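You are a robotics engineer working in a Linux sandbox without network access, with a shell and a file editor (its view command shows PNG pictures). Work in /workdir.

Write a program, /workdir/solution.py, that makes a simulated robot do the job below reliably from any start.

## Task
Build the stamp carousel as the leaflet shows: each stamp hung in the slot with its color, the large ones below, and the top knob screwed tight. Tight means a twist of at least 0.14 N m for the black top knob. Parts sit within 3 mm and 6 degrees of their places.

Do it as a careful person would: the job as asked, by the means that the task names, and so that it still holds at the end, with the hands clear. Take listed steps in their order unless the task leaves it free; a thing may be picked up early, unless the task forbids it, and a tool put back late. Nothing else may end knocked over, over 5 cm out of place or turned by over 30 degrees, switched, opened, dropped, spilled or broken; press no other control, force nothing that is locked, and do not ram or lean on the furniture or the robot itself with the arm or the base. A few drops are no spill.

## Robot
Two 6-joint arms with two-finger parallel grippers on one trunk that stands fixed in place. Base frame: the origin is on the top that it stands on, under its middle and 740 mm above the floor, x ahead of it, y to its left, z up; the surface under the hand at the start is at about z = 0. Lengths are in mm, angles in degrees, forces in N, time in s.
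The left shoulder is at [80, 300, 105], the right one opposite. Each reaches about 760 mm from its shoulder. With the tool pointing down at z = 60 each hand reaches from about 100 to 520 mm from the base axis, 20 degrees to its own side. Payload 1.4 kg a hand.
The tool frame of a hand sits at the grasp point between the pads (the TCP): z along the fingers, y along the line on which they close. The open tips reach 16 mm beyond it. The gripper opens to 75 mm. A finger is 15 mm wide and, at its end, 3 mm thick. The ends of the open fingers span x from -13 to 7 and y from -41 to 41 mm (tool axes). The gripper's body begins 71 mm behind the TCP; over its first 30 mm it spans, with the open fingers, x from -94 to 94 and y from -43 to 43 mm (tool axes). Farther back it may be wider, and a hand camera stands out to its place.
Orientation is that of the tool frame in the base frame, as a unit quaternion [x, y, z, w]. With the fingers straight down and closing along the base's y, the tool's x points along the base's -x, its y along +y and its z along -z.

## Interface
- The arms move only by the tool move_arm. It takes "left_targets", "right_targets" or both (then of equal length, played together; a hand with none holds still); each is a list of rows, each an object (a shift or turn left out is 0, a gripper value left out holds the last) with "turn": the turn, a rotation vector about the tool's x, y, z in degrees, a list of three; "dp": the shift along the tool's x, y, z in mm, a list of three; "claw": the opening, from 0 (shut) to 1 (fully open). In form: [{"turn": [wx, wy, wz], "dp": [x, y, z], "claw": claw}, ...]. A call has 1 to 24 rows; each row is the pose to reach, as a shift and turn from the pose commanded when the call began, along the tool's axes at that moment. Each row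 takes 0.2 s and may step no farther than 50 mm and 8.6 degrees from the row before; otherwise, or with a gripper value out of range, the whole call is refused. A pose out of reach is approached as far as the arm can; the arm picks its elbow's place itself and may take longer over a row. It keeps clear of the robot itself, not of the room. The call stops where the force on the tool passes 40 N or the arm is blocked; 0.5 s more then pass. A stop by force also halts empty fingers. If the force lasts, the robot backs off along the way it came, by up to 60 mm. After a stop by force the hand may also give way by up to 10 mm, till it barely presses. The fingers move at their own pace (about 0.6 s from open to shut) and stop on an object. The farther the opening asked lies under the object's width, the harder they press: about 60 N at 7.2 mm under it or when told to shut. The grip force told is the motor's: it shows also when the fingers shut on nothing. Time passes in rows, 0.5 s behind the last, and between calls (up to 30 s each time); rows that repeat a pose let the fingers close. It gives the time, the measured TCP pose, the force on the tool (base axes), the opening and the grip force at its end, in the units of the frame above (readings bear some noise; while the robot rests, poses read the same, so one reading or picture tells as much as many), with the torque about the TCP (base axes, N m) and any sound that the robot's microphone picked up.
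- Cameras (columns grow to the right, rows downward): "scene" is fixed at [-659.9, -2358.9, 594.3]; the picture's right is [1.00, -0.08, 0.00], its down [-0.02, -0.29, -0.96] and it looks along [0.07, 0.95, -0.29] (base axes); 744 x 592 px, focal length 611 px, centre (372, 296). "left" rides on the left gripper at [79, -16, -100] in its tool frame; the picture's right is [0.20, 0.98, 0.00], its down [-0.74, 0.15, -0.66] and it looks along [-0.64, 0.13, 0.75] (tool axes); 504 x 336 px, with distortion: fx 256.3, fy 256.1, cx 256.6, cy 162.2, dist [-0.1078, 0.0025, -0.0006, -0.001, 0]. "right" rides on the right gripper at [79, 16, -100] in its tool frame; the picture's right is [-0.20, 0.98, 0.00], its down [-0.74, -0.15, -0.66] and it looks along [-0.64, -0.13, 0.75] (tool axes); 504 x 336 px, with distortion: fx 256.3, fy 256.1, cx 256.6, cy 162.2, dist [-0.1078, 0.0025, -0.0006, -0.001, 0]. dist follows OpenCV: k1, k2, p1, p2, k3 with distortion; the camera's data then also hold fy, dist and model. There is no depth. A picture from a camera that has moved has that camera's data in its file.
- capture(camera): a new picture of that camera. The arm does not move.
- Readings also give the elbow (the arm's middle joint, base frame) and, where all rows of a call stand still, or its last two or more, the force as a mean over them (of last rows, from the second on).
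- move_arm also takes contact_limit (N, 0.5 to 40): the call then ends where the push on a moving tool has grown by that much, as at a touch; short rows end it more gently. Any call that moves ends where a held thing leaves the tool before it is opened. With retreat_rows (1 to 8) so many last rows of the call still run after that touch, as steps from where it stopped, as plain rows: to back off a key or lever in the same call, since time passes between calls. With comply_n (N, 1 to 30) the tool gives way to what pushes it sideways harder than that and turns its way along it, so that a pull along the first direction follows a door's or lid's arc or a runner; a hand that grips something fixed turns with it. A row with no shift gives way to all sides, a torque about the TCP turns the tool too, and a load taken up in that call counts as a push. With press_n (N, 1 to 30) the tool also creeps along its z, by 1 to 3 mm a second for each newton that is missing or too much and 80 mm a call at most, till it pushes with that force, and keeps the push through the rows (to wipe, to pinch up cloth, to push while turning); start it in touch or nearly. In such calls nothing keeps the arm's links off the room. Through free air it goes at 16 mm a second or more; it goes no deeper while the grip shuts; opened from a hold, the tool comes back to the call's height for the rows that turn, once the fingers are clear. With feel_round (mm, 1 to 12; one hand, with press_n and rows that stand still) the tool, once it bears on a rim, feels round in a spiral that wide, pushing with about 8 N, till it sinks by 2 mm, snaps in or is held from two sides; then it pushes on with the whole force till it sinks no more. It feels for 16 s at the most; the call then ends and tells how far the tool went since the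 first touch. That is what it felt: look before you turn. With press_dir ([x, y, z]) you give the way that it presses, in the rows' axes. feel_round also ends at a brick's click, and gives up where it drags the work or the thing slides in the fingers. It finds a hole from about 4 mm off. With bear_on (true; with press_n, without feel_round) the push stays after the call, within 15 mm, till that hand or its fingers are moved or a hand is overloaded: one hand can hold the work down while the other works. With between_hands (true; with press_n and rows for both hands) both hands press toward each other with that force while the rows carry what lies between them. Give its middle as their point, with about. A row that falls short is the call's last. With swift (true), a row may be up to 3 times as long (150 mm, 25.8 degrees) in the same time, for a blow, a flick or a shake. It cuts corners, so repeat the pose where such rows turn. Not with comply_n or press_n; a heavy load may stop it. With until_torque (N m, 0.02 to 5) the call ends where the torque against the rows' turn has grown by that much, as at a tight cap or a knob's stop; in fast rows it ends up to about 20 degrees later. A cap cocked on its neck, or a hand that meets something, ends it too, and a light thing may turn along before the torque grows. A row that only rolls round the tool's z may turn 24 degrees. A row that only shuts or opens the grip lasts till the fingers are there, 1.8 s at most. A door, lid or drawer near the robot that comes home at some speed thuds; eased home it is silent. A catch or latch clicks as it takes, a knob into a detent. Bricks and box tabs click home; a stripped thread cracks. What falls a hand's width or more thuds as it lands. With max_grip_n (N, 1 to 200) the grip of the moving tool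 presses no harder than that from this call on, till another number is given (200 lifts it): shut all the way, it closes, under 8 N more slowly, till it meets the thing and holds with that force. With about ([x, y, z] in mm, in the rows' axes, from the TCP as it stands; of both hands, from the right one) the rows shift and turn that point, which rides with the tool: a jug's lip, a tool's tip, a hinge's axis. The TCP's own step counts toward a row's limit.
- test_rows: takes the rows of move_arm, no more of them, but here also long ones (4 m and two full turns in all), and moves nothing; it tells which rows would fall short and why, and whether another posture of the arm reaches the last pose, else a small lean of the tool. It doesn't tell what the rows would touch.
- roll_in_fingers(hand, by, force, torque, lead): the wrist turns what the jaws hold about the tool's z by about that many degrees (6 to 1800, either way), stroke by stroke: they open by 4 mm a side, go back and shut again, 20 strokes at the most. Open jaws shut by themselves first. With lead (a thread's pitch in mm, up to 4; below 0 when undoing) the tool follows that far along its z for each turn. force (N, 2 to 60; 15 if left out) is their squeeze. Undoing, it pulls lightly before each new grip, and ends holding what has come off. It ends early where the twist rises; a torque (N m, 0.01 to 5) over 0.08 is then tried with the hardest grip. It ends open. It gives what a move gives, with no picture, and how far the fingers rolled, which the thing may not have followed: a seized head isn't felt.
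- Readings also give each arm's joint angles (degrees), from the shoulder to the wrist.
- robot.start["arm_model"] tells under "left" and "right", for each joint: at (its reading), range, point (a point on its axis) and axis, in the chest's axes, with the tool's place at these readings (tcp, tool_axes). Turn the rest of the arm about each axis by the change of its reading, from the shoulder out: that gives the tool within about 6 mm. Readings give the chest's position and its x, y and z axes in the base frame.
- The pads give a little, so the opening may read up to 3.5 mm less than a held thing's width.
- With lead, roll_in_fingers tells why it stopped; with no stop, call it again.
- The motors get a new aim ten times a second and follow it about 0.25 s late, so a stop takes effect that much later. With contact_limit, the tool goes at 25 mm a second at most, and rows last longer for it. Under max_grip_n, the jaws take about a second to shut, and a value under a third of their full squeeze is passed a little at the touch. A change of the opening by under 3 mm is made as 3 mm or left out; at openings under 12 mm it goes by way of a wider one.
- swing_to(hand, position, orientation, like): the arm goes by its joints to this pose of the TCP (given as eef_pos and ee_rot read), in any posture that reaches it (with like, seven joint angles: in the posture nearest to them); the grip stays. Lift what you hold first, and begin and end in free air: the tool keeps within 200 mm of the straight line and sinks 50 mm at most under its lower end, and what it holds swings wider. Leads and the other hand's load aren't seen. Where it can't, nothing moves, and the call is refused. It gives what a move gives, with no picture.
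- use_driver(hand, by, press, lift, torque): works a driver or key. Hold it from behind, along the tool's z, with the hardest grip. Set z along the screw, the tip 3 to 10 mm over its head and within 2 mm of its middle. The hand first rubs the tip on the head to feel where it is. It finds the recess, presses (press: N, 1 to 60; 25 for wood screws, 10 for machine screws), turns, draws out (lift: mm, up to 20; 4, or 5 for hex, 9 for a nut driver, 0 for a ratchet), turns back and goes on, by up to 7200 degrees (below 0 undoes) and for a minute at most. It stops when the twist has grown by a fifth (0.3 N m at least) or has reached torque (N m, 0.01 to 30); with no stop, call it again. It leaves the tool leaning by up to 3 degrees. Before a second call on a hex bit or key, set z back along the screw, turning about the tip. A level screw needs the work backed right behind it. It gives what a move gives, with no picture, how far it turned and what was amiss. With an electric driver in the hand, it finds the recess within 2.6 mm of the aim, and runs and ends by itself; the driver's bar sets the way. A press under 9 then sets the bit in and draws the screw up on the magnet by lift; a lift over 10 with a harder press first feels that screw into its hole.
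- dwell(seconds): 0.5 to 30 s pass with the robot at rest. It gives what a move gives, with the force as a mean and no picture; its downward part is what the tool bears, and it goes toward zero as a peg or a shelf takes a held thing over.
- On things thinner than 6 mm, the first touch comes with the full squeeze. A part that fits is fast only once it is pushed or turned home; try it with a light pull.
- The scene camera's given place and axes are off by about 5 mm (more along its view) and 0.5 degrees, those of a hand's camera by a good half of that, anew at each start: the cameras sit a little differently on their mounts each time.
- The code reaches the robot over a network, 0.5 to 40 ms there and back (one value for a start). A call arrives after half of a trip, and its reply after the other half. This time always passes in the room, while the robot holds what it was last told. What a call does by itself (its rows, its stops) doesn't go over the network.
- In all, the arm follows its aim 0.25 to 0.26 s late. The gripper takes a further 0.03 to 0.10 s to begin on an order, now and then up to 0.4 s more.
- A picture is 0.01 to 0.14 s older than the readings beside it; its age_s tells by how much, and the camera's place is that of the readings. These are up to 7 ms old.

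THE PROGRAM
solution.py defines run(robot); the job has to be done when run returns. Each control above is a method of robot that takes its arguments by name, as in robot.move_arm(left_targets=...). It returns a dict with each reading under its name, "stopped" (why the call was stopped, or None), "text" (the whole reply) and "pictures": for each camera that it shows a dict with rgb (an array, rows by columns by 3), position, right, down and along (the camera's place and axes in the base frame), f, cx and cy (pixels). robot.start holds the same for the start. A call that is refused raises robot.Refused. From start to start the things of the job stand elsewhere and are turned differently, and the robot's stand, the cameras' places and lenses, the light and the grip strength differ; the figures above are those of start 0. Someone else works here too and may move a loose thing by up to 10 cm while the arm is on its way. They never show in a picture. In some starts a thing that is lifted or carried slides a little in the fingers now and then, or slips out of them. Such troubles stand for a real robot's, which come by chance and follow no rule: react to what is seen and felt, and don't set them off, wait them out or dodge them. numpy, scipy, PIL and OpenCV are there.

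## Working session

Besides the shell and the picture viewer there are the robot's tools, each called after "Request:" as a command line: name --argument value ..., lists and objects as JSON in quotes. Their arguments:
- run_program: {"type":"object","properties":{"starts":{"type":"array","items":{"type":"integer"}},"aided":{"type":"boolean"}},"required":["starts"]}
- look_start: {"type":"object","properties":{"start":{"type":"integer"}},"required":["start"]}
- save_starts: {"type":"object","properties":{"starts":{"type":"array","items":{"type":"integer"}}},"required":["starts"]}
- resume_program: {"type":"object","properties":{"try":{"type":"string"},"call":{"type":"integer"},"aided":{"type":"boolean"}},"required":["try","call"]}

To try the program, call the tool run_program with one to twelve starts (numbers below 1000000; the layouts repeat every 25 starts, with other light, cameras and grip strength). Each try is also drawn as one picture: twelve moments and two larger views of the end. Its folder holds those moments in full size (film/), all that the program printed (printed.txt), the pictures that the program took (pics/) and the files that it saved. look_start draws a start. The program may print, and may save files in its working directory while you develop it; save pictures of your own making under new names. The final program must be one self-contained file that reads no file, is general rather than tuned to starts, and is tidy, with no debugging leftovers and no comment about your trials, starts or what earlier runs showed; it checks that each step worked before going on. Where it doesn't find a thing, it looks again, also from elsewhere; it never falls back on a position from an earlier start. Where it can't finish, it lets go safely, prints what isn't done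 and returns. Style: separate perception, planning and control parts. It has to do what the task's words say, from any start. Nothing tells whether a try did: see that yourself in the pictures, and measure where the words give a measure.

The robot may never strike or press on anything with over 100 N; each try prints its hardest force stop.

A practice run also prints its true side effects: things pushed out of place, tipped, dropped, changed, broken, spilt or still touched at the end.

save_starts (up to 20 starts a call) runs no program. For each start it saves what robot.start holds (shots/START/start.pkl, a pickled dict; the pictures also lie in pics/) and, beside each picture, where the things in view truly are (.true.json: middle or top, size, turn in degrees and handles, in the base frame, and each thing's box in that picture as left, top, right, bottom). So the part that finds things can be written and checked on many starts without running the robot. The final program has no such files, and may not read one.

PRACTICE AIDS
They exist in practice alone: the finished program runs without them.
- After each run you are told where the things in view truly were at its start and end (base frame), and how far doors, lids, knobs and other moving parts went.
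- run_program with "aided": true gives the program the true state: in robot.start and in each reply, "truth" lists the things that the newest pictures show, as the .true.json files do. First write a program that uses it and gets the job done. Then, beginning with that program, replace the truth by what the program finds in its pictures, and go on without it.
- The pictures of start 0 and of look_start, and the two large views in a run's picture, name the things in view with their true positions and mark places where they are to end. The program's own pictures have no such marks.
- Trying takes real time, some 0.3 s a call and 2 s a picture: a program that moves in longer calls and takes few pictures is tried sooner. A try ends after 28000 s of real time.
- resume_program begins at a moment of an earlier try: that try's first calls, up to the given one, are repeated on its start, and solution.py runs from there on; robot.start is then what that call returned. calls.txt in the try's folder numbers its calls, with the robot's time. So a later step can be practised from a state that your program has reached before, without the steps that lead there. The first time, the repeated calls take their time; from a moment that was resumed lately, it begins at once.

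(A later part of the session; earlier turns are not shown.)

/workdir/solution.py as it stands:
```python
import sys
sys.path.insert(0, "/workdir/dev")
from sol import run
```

```bash
cd /workdir; ls; wc -l src/* dev/*.py; cat mk.sh; ls runs | tail -8
```

```text
dev
mk.sh
pics
runs
shots
solution.py
src
start0
   108 src/a_geometry.py
   124 src/b_arm.py
   132 src/c_parts.py
   195 src/d_view.py
    87 src/e_map.py
   158 src/f_find.py
   284 src/f_scene.py
   196 src/g_space.py
   384 src/h_plan.py
   169 src/k_control.py
   336 src/l_skills.py
   186 src/m_job.py
    24 dev/an7.py
    34 dev/an7b.py
     7 dev/an7c.py
    14 dev/cam.py
    64 dev/drv.py
     7 dev/ed.py
    29 dev/errfit.py
    28 dev/ex.py
    17 dev/fing.py
    57 dev/fing2.py
    11 dev/gn.py
    44 dev/kin.py
    44 dev/lib.py
    64 dev/meas.py
     7 dev/mont.py
    29 dev/p1.py
    51 dev/p2.py
     8 dev/p3.py
    13 dev/pv.py
    47 dev/rec.py
  2472 dev/sol.py
     8 dev/t1.py
    28 dev/t10.py
     7 dev/t11.py
     7 dev/t12.py
    19 dev/t13.py
     4 dev/t14.py
    16 dev/t15.py
     3 dev/t16.py
    12 dev/t17.py
    40 dev/t18.py
    10 dev/t19.py
    20 dev/t2.py
    28 dev/t20.py
    12 dev/t21.py
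     9 dev/t22.py
    14 dev/t23.py
     8 dev/t3.py
     7 dev/t4.py
    12 dev/t5.py
    12 dev/t6.py
    32 dev/t7.py
    54 dev/t8.py
    15 dev/t9.py
   112 dev/tail.py
    90 dev/wheelfit.py
    13 dev/y1.py
    27 dev/y2.py
    41 dev/y3.py
  6090 total
#!/bin/bash
# mk.sh final | dev [resume.pkl]
cd /workdir
if [ "$1" = final ]; then cat src/[a-y]_*.py > solution.py; exit; fi
cat src/[a-y]_*.py dev/tail.py > dev/sol.py
echo "RESUME = ${2:+'$2'}${2:+ or }None" >> dev/sol.py

printf 'import sys\nsys.path.insert(0, "/workdir/dev")\nfrom sol import run\n' > solution.py
025_start1
025_start11
025_start22
025_start7
026_start1
026_start11
026_start22
026_start7
```

```bash
cd /workdir; cat src/a_*.py src/b_*.py src/c_*.py
```

```text
import copy
import functools
import itertools
from contextlib import contextmanager, suppress
from dataclasses import dataclass, field, replace

import cv2
import numpy as np
from scipy.optimize import linear_sum_assignment
from scipy.spatial.transform import Rotation

# ======================================================================================
# Geometry. Lengths are in mm, angles in degrees; poses are 4 x 4 matrices (or stacks).
# ======================================================================================

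RAD = np.pi / 180
UP = np.array([0.0, 0.0, 1.0])


def rot(axis, angle):
    """Rotation matrices about the axis 0, 1 or 2, for one angle or an array of them."""
    angle = np.asarray(angle, float) * RAD
    i, j = (axis + 1) % 3, (axis + 2) % 3
    matrix = np.zeros(angle.shape + (3, 3))
    matrix[..., axis, axis] = 1
    matrix[..., i, i] = matrix[..., j, j] = np.cos(angle)
    matrix[..., j, i] = np.sin(angle)
    matrix[..., i, j] = -np.sin(angle)
    return matrix


def frame(rotation=np.eye(3), position=(0.0, 0.0, 0.0)):
    rotation, position = np.asarray(rotation, float), np.asarray(position, float)
    pose = np.zeros(np.broadcast_shapes(rotation.shape[:-2], position.shape[:-1]) + (4, 4))
    pose[..., :3, :3] = rotation
    pose[..., :3, 3] = position
    pose[..., 3, 3] = 1
    return pose


def standing(x, y, z=0.0, yaw=0.0):
    return frame(rot(2, yaw), np.stack(np.broadcast_arrays(x, y, z), -1))


def inverse(pose):
    back = np.swapaxes(pose[..., :3, :3], -1, -2)
    return frame(back, -(back @ pose[..., :3, 3:])[..., 0])


def apply(pose, points):
    """Points (n x 3) of a pose's frame in the parent frame, for each pose of a stack."""
    return np.asarray(points, float) @ np.swapaxes(pose[..., :3, :3], -1, -2) + pose[..., None, :3, 3]


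def shifted(pose, shift):
    return frame(pose[..., :3, :3], pose[..., :3, 3] + shift)


def from_twist(twist):
    """The pose for a shift and a rotation vector, given as six numbers."""
    return frame(Rotation.from_rotvec(twist[..., 3:], degrees=True).as_matrix(), twist[..., :3])


def to_twist(pose):
    return np.concatenate([pose[..., :3, 3], Rotation.from_matrix(pose[..., :3, :3]).as_rotvec(degrees=True)], -1)


def gap(a, b):
    """Distance and angle between two poses."""
    twist = to_twist(inverse(a) @ b)
    return np.linalg.norm(twist[:3]), np.linalg.norm(twist[3:])


def between(a, b, shares):
    """Poses on the straight way from a to b."""
    return a @ from_twist(np.outer(shares, to_twist(inverse(a) @ b)))


def heading(vector):
    return np.arctan2(vector[..., 1], vector[..., 0]) / RAD


def direction(angle):
    return rot(2, angle)[..., 0]


def yaw_of(pose):
    return heading(pose[..., :3, 0])


def lean_of(pose):
    return np.arccos(np.clip(pose[..., 2, 2], -1, 1)) / RAD


def wrap(angle, period=360):
    return (angle + period / 2) % period - period / 2


def unit(vectors):
    return vectors / np.maximum(np.linalg.norm(vectors, axis=-1, keepdims=True), 1e-9)


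def circle(radius, z=0.0, count=32, centre=(0.0, 0.0)):
    return direction(np.arange(count) * 360 / count) * radius + [centre[0], centre[1], z]


def box(x, y, z):
    return np.array(list(itertools.product(x, y, z)), float)


# ======================================================================================
# The arms. Joints are counted so that both arms are alike, each in the frame of its base.
# ======================================================================================

SIDES = {"left": 1, "right": -1}
JOINT_LOW = np.array([-148.0, -88.0, 2.0, -88.0, -88.0, -118.0])
JOINT_HIGH = np.array([148.0, 118.0, 175.0, 88.0, 88.0, 118.0])
JOINT_LEVERS = np.array([7, 7, 6, 4, 4, 2.5])
SHOULDER = np.array([20.0, 0.0, 105.0])
UPPER_ARM, FOREARM, FOREARM_BEND, WRIST = 264.0, 252.24, 13.76, 74.0
TOOL_OFFSET = np.array([44.0, 0.0, 166.3])
FULL_OPENING, SHUT = 75.0, 3.0
# A finger, layer by layer in the tool's frame: z, its least x and its thickness.
FINGER = np.array([(-64, -56, 26), (-45, -58, 21.5), (-12, -29, 7.5), (1.5, -17, 5.2), (16, -3, 2.7)])
FINGER_EDGE = 7.5


def arm_base(hand):
    return standing(60.0, 300.0 * SIDES[hand])


def links(joints):
    """The shoulder, elbow, forearm's end and wrist, and the pose of the tool."""
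    q = np.moveaxis(np.asarray(joints, float), -1, 0)
    swivel = rot(2, q[0])
    palm = swivel @ rot(1, q[1] + q[2] + q[3])
    shoulder = swivel @ SHOULDER
    elbow = shoulder + (swivel @ rot(1, q[1]))[..., 2] * UPPER_ARM
    knuckle = elbow + (swivel @ rot(1, q[1] + q[2] - FOREARM_BEND))[..., 2] * FOREARM
    wrist = knuckle + palm[..., 2] * WRIST
    rotation = palm @ rot(0, q[4]) @ rot(2, q[5])
    return np.stack([shoulder, elbow, knuckle, wrist], -2), frame(rotation, wrist + rotation @ TOOL_OFFSET)


def solve_joints(pose):
    """The joints for a pose of the tool, elbow up; NaN where the arm is too short."""
    wrist = pose[..., :3, 3] - pose[..., :3, :3] @ TOOL_OFFSET
    swivel = heading(wrist)
    turn = rot(2, -swivel) @ pose[..., :3, :3]
    pitch = np.arctan2(turn[..., 0, 2], turn[..., 2, 2]) / RAD % 360
    out = np.hypot(wrist[..., 0], wrist[..., 1]) - SHOULDER[0] - WRIST * np.sin(pitch * RAD)
    up = wrist[..., 2] - SHOULDER[2] - WRIST * np.cos(pitch * RAD)
    cosine = (out ** 2 + up ** 2 - UPPER_ARM ** 2 - FOREARM ** 2) / (2 * UPPER_ARM * FOREARM)
    bend = np.arccos(np.where(abs(cosine) < 1, cosine, np.nan))
    lift = (np.arctan2(out, up) - np.arctan2(FOREARM * np.sin(bend), UPPER_ARM + FOREARM * cosine)) / RAD
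    elbow = bend / RAD + FOREARM_BEND
    sway = np.arcsin(np.clip(-turn[..., 1, 2], -1, 1)) / RAD
    roll = np.arctan2(turn[..., 1, 0], turn[..., 1, 1]) / RAD
    return np.stack([swivel, lift, elbow, pitch - lift - elbow, sway, roll], -1)


def joint_room(joints):
    """How far the joints are from their nearest limit; negative where there is no solution."""
    return np.nan_to_num(np.minimum(joints - JOINT_LOW, JOINT_HIGH - joints).min(-1), nan=-90)


def gravity_load(joints, own=1.0, payload=0.0):
    """The torque in N m on each joint from the arm's own weight and from a payload in kg."""
    points, tool = links(joints)
    shoulder, elbow, knuckle, wrist = np.moveaxis(points, -2, 0)
    weights = [((shoulder + elbow) / 2, 1.2), ((elbow + knuckle) / 2, 1.0), (knuckle, 0.4), (wrist, 0.4),
               (wrist + 60 * tool[..., :3, 2], 0.6)]
    weights = [(centre, own * mass) for centre, mass in weights] + [(tool[..., :3, 3], payload)]
    pitch_axis = rot(2, joints[..., 0])[..., 1]
    sway_axis = np.cross(pitch_axis, wrist - knuckle) / WRIST
    load = np.zeros(joints.shape)
    for joint, pivot, axis, first in ((1, shoulder, pitch_axis, 0), (2, elbow, pitch_axis, 1),
                                      (3, knuckle, pitch_axis, 3), (4, wrist, sway_axis, 4)):
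        moment = sum((centre - pivot) * mass for centre, mass in weights[first:]) * 9.81e-3
        load[..., joint] = moment[..., 0] * axis[..., 1] - moment[..., 1] * axis[..., 0]
    return load


def finger_hulls(opening):
    corners = np.array([corner for z, back, thick in FINGER for corner in
                        ((back, 0, z), (back, 3, z), (FINGER_EDGE, 0, z), (FINGER_EDGE, thick, z))])
    return [(corners + [0, opening / 2, 0]) * [1, side, 1] for side in (-1, 1)]


def tool_pose(position, yaw, tilt):
    """The tool pointing down, then tilted toward the heading yaw; the jaws close level."""
    return frame(rot(2, yaw) @ rot(1, 180 - np.asarray(tilt, float)), position)


class ArmModel:
    """Where the tool and its camera truly are for given readings of the joints."""

    BASE, OFFSET, FLEX, PLAY, MOUNT = (slice(start, start + 6) for start in range(0, 30, 6))
    USUAL = np.r_[np.zeros(12), 0, 0.04, 0.04, 0.3, 0.75, 0, -0.18, -0.05, -0.05, -0.05, -0.14, -0.1, np.zeros(6)]
    SPREAD = np.r_[15, 10, 5, 1.5, 1.5, 0.01, 2, 2, 2, 4, 3, 3, 0.001, 0.03, 0.03, 0.3, 0.4, 0.001,
                   0.08, 0.06, 0.06, 0.08, 0.08, 0.08, 2.5, 2.5, 2.5, 0.4, 0.4, 0.4]

    def __init__(self, hand, errors=USUAL):
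        self.hand = hand
        self.revise(errors)

    def revise(self, errors):
        side = SIDES[self.hand]
        axes = np.c_[[0.203 * side, 0.979, 0], [-0.739, 0.152 * side, -0.656], [-0.642, 0.134 * side, 0.755]]
        mount = frame(Rotation.from_matrix(axes).as_matrix(), [79, -16 * side, -100])
        self.errors = errors
        self.base = arm_base(self.hand) @ from_twist(errors[self.BASE])
        self.mount = mount @ from_twist(errors[self.MOUNT])

    def _slip(self, joints, sense):
        errors = self.errors
        return errors[self.OFFSET] + errors[self.FLEX] * gravity_load(joints) + errors[self.PLAY] * sense

    def links(self, joints, sense=0.0):
        """sense is, for each joint, the way that its motor last pushed (-1 to 1)."""
        points, tool = links(joints + self._slip(joints, sense))
        return apply(self.base, points), self.base @ tool

    def tool(self, joints, sense=0.0):
        return self.links(joints, sense)[1]

    def camera(self, joints, sense=0.0):
        return self.tool(joints, sense) @ self.mount

    def joints(self, pose, sense=0.0):
        true = solve_joints(inverse(self.base) @ pose)
        return true - self._slip(true - self.errors[self.OFFSET], sense)


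# ======================================================================================
# The kit. A part's frame is on its axis, in its underside, with z up.
# ======================================================================================

@dataclass
class Solid:
    """A convex piece of a part. One without paint only hides what is behind it."""
    points: np.ndarray
    paint: str

    def may_hide(self, other, eye):
        """Pieces are stacked along z, so the one on the eye's side of their border is in front."""
        low, high = self.points[:, 2].min(), self.points[:, 2].max()
        if low >= other.points[:, 2].max() - 0.01:
            return eye[2] > low
        return high <= other.points[:, 2].min() + 0.01 and eye[2] < high


@dataclass
class Mark:
    """An edge on a face: its points, the way out of its paint and the way the face looks."""
    points: np.ndarray
    outward: np.ndarray
    facing: np.ndarray
    paint: str


@dataclass
class Shape:
    """What can be seen of a part, the middle of its most striking piece, and what else is in the way."""
    solids: list
    marks: list
    middle: float
    discs: list = field(default_factory=list)

    @property
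    def bulk(self):
        return [solid.points for solid in self.solids] + self.discs

    @property
    def points(self):
        return np.concatenate(self.bulk)

    def cloud(self):
        """Points all through the part, near enough together to stand for it in tests of room."""
        points = np.concatenate([(share * hull[:, None] + (1 - share) * hull).reshape(-1, 3)
                                 for share in (1, 0.75, 0.5) for hull in self.bulk])
        return points[np.unique(points // max(9, self.radius / 5), axis=0, return_index=True)[1]]

    @property
    def radius(self):
        return np.linalg.norm(self.points[:, :2], axis=1).max()


def turned(paint, *rings, count=32):
    """A convex solid of revolution through the (radius, z) rings."""
    return Solid(np.concatenate([circle(radius, z, count) for radius, z in rings]), paint)


def ring(paint, radius, z, count=16, centre=(0.0, 0.0)):
    return Mark(circle(radius, z, count, centre), circle(1, 0, count), np.tile(UP, (count, 1)), paint)


BORE, NECK, BLOCK_TOP, PLATE_TOP, HUB_RADIUS, HUB_TOP = 4.5, 4.2, 15.3, 4.0, 12.0, 30.0
SLOT_HALF_WIDTH, SLOT_DEPTH, SEAT_INSET, DOT_RADIUS, DOT_INSET = 5.25, 23.25, 18.5, 8.5, 40.5
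FOOT_RADIUS, FOOT_TOP, POST_RADIUS, POST_TOP, KNOB_START, PITCH = 60.0, 18.0, 4.0, 208.0, 204.0, 1.25


def stamp_shape(half_length, half_width, head_radius, head_bottom):
    top = head_bottom + 18.5
    return Shape([Solid(box((-half_length, half_length), (-half_width, half_width), (0, BLOCK_TOP)), "wood"),
                  turned("handle", (7.5, BLOCK_TOP), (NECK, 21)),
                  turned("handle", (NECK, 21), (NECK, head_bottom)),
                  turned("handle", (head_radius, head_bottom), (head_radius, top - 5.6),
                         (0.78 * head_radius, top - 1.7), (0.65 * head_radius, top))], [], head_bottom + 8)


def wheel_shape(radius, slots):
    marks = [ring("bore", BORE, HUB_TOP), ring("plate", HUB_RADIUS, HUB_TOP, 24)]
    rim = direction(np.linspace(9, 360 / slots - 9, 12))
    flank = np.linspace(radius - SLOT_DEPTH + 5, radius - 7, 5)
    edges = np.concatenate([rim * radius, box(flank, [-SLOT_HALF_WIDTH], [0]), box(flank, [SLOT_HALF_WIDTH], [0]),
                            box([radius - SLOT_DEPTH], (-1.5, 0, 1.5), [0])]) + PLATE_TOP * UP
    outward = np.concatenate([rim, [[0, 1, 0]] * 5, [[0, -1, 0]] * 5, [[1, 0, 0]] * 3])
    for turn in rot(2, np.arange(slots) * 360 / slots):
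        marks.append(ring("dot", DOT_RADIUS, PLATE_TOP, 16, turn[:2, 0] * (radius - DOT_INSET)))
        marks.append(Mark(edges @ turn.T, outward @ turn.T, np.tile(UP, (len(edges), 1)), "plate"))
    plate = turned("", (radius, 0), (radius, PLATE_TOP), (0.7 * radius, 0), (0.4 * radius, 0)).points
    return Shape([turned("", (HUB_RADIUS, PLATE_TOP), (HUB_RADIUS, HUB_TOP - 0.1))], marks, PLATE_TOP, [plate])


def tube_shape(paint, radius, height):
    return Shape([turned(paint, (radius, 0), (radius, height))], [ring("bore", BORE, height)], 0.6 * height)


STAMPS = {"large stamp": (18.5, 10, 11.5, 44.6), "small stamp": (12, 7.9, 9.5, 38.6)}
WHEELS = {"large wheel": (87.5, 8), "small wheel": (70.0, 6)}
SHAPES = {**{kind: stamp_shape(*sizes) for kind, sizes in STAMPS.items()},
          **{kind: wheel_shape(*sizes) for kind, sizes in WHEELS.items()},
          "long sleeve": tube_shape("walnut", 11, 65), "short sleeve": tube_shape("walnut", 11, 45),
          "collar": tube_shape("brass", 14, 8),
          "knob": Shape([turned("black", (9, 0), (9, 15)), turned("black", (15, 15), (15, 26.3), (11.4, 29.3))], [], 22),
          "foot": Shape([turned("iron", (FOOT_RADIUS, 0), (FOOT_RADIUS, 8.4), (54, 10), (12, FOOT_TOP), count=64)],
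                        [], 8, [turned("", (POST_RADIUS, FOOT_TOP), (POST_RADIUS, POST_TOP)).points])}
COLORS = {"red": (178, 50, 43), "orange": (211, 110, 36), "yellow": (211, 175, 41), "green": (67, 139, 65),
          "blue": (56, 84, 182), "teal": (50, 165, 160), "purple": (112, 66, 158), "pink": (229, 146, 177),
          "black": (40, 40, 40)}
LARGE_COLORS = ("red", "orange", "yellow", "green", "blue", "teal", "purple", "pink")
SMALL_COLORS = ("red", "orange", "yellow", "green", "blue", "black")
PALETTES = {"large stamp": LARGE_COLORS, "large wheel": LARGE_COLORS,
            "small stamp": SMALL_COLORS, "small wheel": SMALL_COLORS}
COUNTS = {kind: len(PALETTES[kind]) if kind in STAMPS else 1 for kind in SHAPES}
# The leaflet: what goes on the post, in order, at which height, and which stamps a wheel carries.
SEATS = {"long sleeve": 18.0, "large wheel": 83.0, "short sleeve": 113.0, "small wheel": 158.0,
         "collar": 188.0, "knob": 196.0}
CARRIES = {"large wheel": "large stamp", "small wheel": "small stamp"}


def slot_pose(wheel, angle, out=0.0, up=0.0):
    """A stamp in the frame of a wheel of this kind: in the slot at that angle, its label outward."""
    radius, head_bottom = WHEELS[wheel][0], STAMPS[CARRIES[wheel]][3]
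    return standing(0, 0, 0, angle) @ standing(radius - SEAT_INSET + out, 0, PLATE_TOP - head_bottom + up, 90)


def hung_shape(wheel, out=0.0, up=0.0):
    """A stamp at its slot, with the plate that hides some of it."""
    stamp = SHAPES[CARRIES[wheel]]
    plate = Solid(apply(inverse(slot_pose(wheel, 0, out, up)), SHAPES[wheel].discs[0]), "")
    return Shape(stamp.solids + [plate], stamp.marks, stamp.middle)
```

```bash
cd /workdir; cat src/d_*.py src/e_*.py
```

```text
# ======================================================================================
# Perception: pictures, outlines and fitting a shape to a picture
# ======================================================================================

class View:
    """A picture of a hand camera and how its arm stood. Points are given in the camera's frame."""

    def __init__(self, picture, model, joints, sense, opening):
        self.model, self.joints, self.sense = model, joints, sense
        self.rgb = picture["rgb"].astype(np.float32)
        self.light = (self.rgb / 255) ** 2.2
        self.size = np.array(self.rgb.shape[1::-1])
        self.focal = np.array([picture["f"], picture.get("fy", picture["f"])], float)
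        self.centre = np.array([picture["cx"], picture["cy"]], float)
        self.lens = np.array(picture.get("dist", np.zeros(5)), float)
        self.hidden = np.zeros(self.rgb.shape[:2], np.uint8)
        for hull in finger_hulls(opening):
            self.cover(self.hidden, apply(inverse(model.mount), hull), 4)
        self.hidden[int(0.78 * self.size[1]):, int(0.12 * self.size[0]):int(0.88 * self.size[0])] = 1

    @property
    def pose(self):
        return self.model.camera(self.joints, self.sense)

    def project(self, points):
        """Pixels of the points; what is far outside the picture stays outside."""
        flat = points[..., :2] / np.maximum(points[..., 2:], 1.0)
        x, y = flat[..., 0], flat[..., 1]
        k1, k2, p1, p2, k3 = self.lens
        r2 = np.minimum(x * x + y * y, 2.6)
        scale = 1 + r2 * (k1 + r2 * (k2 + r2 * k3))
        near = r2 < 2.6
        bent = np.stack([x * scale + near * (2 * p1 * x * y + p2 * (r2 + 2 * x * x)),
                         y * scale + near * (2 * p2 * x * y + p1 * (r2 + 2 * y * y))], -1)
        return np.clip(bent * self.focal + self.centre, -5000, 5000)

    def locate(self, points):
        """Pixels of points that are given in the base frame, and their distances."""
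        local = apply(inverse(self.pose), points.reshape(-1, 3)).reshape(points.shape)
        return np.where(local[..., 2:] > 20, self.project(local), -5000), np.linalg.norm(local, axis=-1)

    def sample(self, pixels, image=None):
        """Colors (or the values of another image of this size) at the pixels."""
        image = self.rgb if image is None else image
        shape = pixels.shape[:-1] + image.shape[2:]
        count = pixels.size // 2
        grid = np.zeros((count // 512 + 1, 512, 2), np.float32)
        grid.reshape(-1, 2)[:count] = pixels.reshape(-1, 2)
        values = cv2.remap(image, grid, None, cv2.INTER_LINEAR, borderMode=cv2.BORDER_REPLICATE)
        return values.reshape((-1,) + image.shape[2:])[:count].reshape(shape)

    def shows(self, pixels, border=3):
        inside = np.all((pixels >= border) & (pixels < self.size - 1 - border), -1)
        at = np.clip(np.rint(pixels), 0, self.size - 1).astype(int)
        return inside & (self.hidden[at[..., 1], at[..., 0]] == 0)

    def cover(self, mask, points, margin=2):
        """Paints the convex hull of the points into the mask."""
        if points[:, 2].min() > 5:
            hull = cv2.convexHull(np.rint(self.project(points)).astype(np.int32))
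            cv2.fillConvexPoly(mask, hull, 1)
            if margin:
                cv2.polylines(mask, [hull], True, 1, 2 * margin)

    def without(self, hulls, margin=2):
        """The same view with these convex things hidden as well."""
        other = copy.copy(self)
        other.hidden = self.hidden.copy()
        for points in hulls:
            self.cover(other.hidden, points, margin)
        return other


@dataclass
class Outline:
    """Samples of a shape's visible edges: where they are on the shape and in the picture."""
    points: np.ndarray
    pixels: np.ndarray
    normals: np.ndarray
    paints: np.ndarray

    def only(self, keep):
        return Outline(self.points[keep], self.pixels[keep], self.normals[keep], self.paints[keep])


def outline(view, shape, pose, spacing=2.0):
    """The edges of a shape at this pose in the camera's frame; normals point out of the paint."""
    eye = inverse(pose)[:3, 3]
    hulls, parts = [], []
    for solid in shape.solids:
        pixels = view.project(apply(pose, solid.points))
        order = cv2.convexHull(pixels.astype(np.float32), returnPoints=False)[:, 0]
        corners = pixels[order]
        sides = np.roll(corners, -1, 0) - corners
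        normals = unit(sides[:, ::-1] * [1, -1])
        hulls.append((corners, normals))
        if solid.paint:
            ends = np.r_[0, np.cumsum(np.linalg.norm(sides, axis=1))]
            count = int(np.clip(ends[-1] / spacing, 12, 160))
            along = np.interp((np.arange(count) + 0.5) / count * ends[-1], ends, np.arange(len(ends)))
            side = np.minimum(along.astype(int), len(order) - 1)
            first, second = solid.points[order[side]], solid.points[np.roll(order, -1)[side]]
            parts.append((solid, first + (second - first) * (along - side)[:, None], normals[side]))
    for mark in shape.marks:
        seen = np.sum(unit(eye - mark.points) * mark.facing, 1) > 0.12
        points = mark.points[seen]
        step = view.project(apply(pose, points + 0.1 * np.cross(mark.facing, mark.outward)[seen]))
        pixels = view.project(apply(pose, points))
        normals = unit((step - pixels)[:, ::-1] * [1, -1])
        outward = view.project(apply(pose, points + 0.1 * mark.outward[seen])) - pixels
        parts.append((mark, points, normals * np.sign(np.sum(normals * outward, 1))[:, None]))
    kept = []
    for owner, points, normals in parts:
        pixels = view.project(apply(pose, points))
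        keep = view.shows(pixels) & (apply(pose, points)[:, 2] > 20)
        for solid, (corners, sides) in zip(shape.solids, hulls):
            if solid is not owner and (solid.paint == owner.paint or solid.may_hide(owner, eye)):
                keep &= (pixels @ sides.T - np.sum(corners * sides, 1)).max(1, initial=-1) > 1.0
        kept.append((points[keep], pixels[keep], normals[keep], np.full(keep.sum(), owner.paint, object)))
    return Outline(*(np.concatenate(column) for column in zip(*kept)))


def find_edges(view, line, reach):
    """For each sample, the offset along its normal to the nearest clear edge, and its contrast."""
    steps = np.arange(-reach - 2, reach + 2.01, 0.5)
    light = view.sample(line.pixels[:, None] + line.normals[:, None] * steps[:, None], view.light)
    shade = 255 * light ** (1 / 2.2)
    slope = np.linalg.norm(shade[:, 2:] - shade[:, :-2], axis=2)
    steps = steps[1:-1]
    peak = np.zeros(slope.shape, bool)
    peak[:, 3:-3] = (slope[:, 3:-3] >= slope[:, 2:-4]) & (slope[:, 3:-3] >= slope[:, 4:-2])
    merit = peak * slope / (slope + 15) * np.exp(-0.5 * (steps / reach) ** 2)
    best, each = merit.argmax(1), np.arange(len(merit))
    contrast = np.where(merit.max(1) > 0, slope[each, best], 0)
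    rise = light[:, 2:] - light[:, :-2]
    rise = np.sum(rise * unit(rise[each, best])[:, None], 2) * (abs(steps - steps[best, None]) <= 1.5)
    weight = np.maximum(rise - 0.55 * rise.max(1, keepdims=True), 0)
    return (weight * steps).sum(1) / np.maximum(weight.sum(1), 1e-9), contrast


@dataclass
class Fit:
    """A shape's pose in the camera's frame and how well the picture supports it.

    pull is the twist by which the picture alone would move the pose on, and surprise tells how
    far the pose is from its prior, as a sum of squares in units of the slack.
    """
    pose: np.ndarray
    information: np.ndarray
    pull: np.ndarray
    support: float
    samples: int
    surprise: float = 0.0

    @property
    def merit(self):
        return self.support - 0.004 * self.surprise


def fit_shape(view, shape, pose, slack, reaches=(5, 3, 2, 1.5), prior=None, pivot=np.eye(4)):
    """Moves the pose onto the picture's edges.

    slack gives how far the prior pose may be off, along and about the axes of a pivot on the shape.
    """
    prior = pose if prior is None else prior
    nudges = from_twist(0.01 * np.eye(6))
    scaled = to_twist(inverse(pivot) @ nudges @ pivot) / 0.01 / slack
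    stiffness = scaled @ scaled.T
    for reach in reaches:
        line = outline(view, shape, pose)
        if len(line.points) < 10:
            return Fit(pose, np.zeros((6, 6)), np.zeros(6), 0.0, 0)
        offsets, contrast = find_edges(view, line, reach)
        moved = view.project(apply(pose @ nudges, line.points))
        jacobian = np.sum((moved - line.pixels) * line.normals, 2).T / 0.01
        trust = contrast ** 2 / (contrast ** 2 + 8.0 ** 2) / 0.5 ** 2
        away, step = to_twist(inverse(prior) @ pose), np.zeros(6)
        for scale in np.geomspace(reach * 0.6, max(0.35, reach * 0.15), 5):
            weight = trust / (1 + ((offsets - jacobian @ step) / scale) ** 2) ** 2
            information = jacobian.T @ (jacobian * weight[:, None])
            step = np.linalg.solve(information + stiffness, jacobian.T @ (weight * offsets) - stiffness @ away)
        pose = pose @ from_twist(step)
    support = np.mean((abs(offsets - jacobian @ step) < 0.8) & (contrast > 5))
    pull = np.linalg.solve(information + 0.01 * np.eye(6), jacobian.T @ (weight * (offsets - jacobian @ step)))
    return Fit(pose, information, pull, support, len(offsets), (away + step) @ stiffness @ (away + step))


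def best_fit(fits, enough):
    """The best of these fits, which are made one by one until one is good enough."""
    best = next(fits)
    while best.merit < enough and (fit := next(fits, None)):
        best = max(best, fit, key=lambda fit: fit.merit)
    return best


# ======================================================================================
# Perception: one map of the table and the errors of both arms, from all that was seen
# ======================================================================================

class Place:
    """Where a part rested for a while: its x, y and yaw are refined as it is seen."""

    def __init__(self, pose, rest=np.eye(4)):
        level = pose @ inverse(rest)
        self.values, self.rest = np.r_[level[:2, 3], yaw_of(level)], rest

    @property
    def pose(self):
        return standing(*self.values[:2], 0, self.values[2]) @ self.rest


class Attached:
    """Where a part is that rides on something else with a pose: a hand, the post or a wheel."""

    def __init__(self, base, offset):
        self.base, self.offset = base, offset

    @property
    def pose(self):
        return self.base.pose @ self.offset


class Sighting:
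    """The fit of a part at a place in one picture."""

    FLOOR = np.diag(np.square([0.3, 0.3, 0.3, 0.12, 0.12, 0.12]))

    def __init__(self, view, fit, place):
        self.model, self.joints, self.sense = view.model, view.joints, view.sense
        self.back, self.pull, self.place, self.rest = inverse(fit.pose), fit.pull, place, place.rest
        spread = np.linalg.inv(0.25 * fit.information + 1e-4 * np.eye(6)) + self.FLOOR
        self.scale = np.linalg.inv(np.linalg.cholesky(spread))


class Map:
    def __init__(self):
        self.models = {hand: ArmModel(hand) for hand in SIDES}
        self.sightings = []

    def knows(self, model):
        """Whether this arm's camera has seen enough to tell how the arm truly stands."""
        return len({tuple(sighting.joints) for sighting in self.sightings if sighting.model is model}) >= 3

    @staticmethod
    def _misses(model, sightings):
        """How far each sighting lies from the map, in units of its own uncertainty, and the
        slopes of that by the model's errors and by the place's values."""
        joints, senses, backs, pulls, scales, rests, values = map(np.array, zip(*[
            (one.joints, one.sense, one.back, one.pull, one.scale, one.rest, one.place.values) for one in sightings]))

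        def misses(errors, values):
            cameras = ArmModel(model.hand, errors).camera(joints, senses)
            seen = inverse(cameras) @ standing(values[:, 0], values[:, 1], 0, values[:, 2]) @ rests
            return np.einsum("nij,nj->ni", scales, to_twist(backs @ seen) - pulls)

        now = misses(model.errors, values)
        nudged = [misses(model.errors + row[:-3], values + row[-3:]) for row in 0.001 * np.eye(len(model.errors) + 3)]
        return now, np.moveaxis(nudged - now, 0, -1) / 0.001

    def adjust(self, tolerances=(3,)):
        """Refines places and arm models; sightings far beyond the tolerance count for little."""
        places = list(dict.fromkeys(sighting.place for sighting in self.sightings))
        count = len(ArmModel.USUAL)
        index = {place: 2 * count + 3 * number + np.arange(3) for number, place in enumerate(places)}
        firmness = np.r_[np.tile(ArmModel.SPREAD, 2) ** -2.0, np.full(3 * len(places), 1e-4)]
        for tolerance in tolerances:
            normal, moment = np.diag(firmness), np.zeros(len(firmness))
            for first, model in zip((0, count), self.models.values()):
                moment[first:first + count] = (ArmModel.USUAL - model.errors) / ArmModel.SPREAD ** 2
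                own = [sighting for sighting in self.sightings if sighting.model is model]
                for sighting, miss, slope in zip(own, *self._misses(model, own)) if own else ():
                    used = np.r_[first:first + count, index[sighting.place]]
                    weight = 1 / (1 + miss @ miss / tolerance ** 2)
                    normal[np.ix_(used, used)] += weight * slope.T @ slope
                    moment[used] -= weight * slope.T @ miss
            step = np.linalg.solve(normal, moment)
            for first, model in zip((0, count), self.models.values()):
                model.revise(model.errors + step[first:first + count])
            for place in places:
                place.values = place.values + step[index[place]]
```

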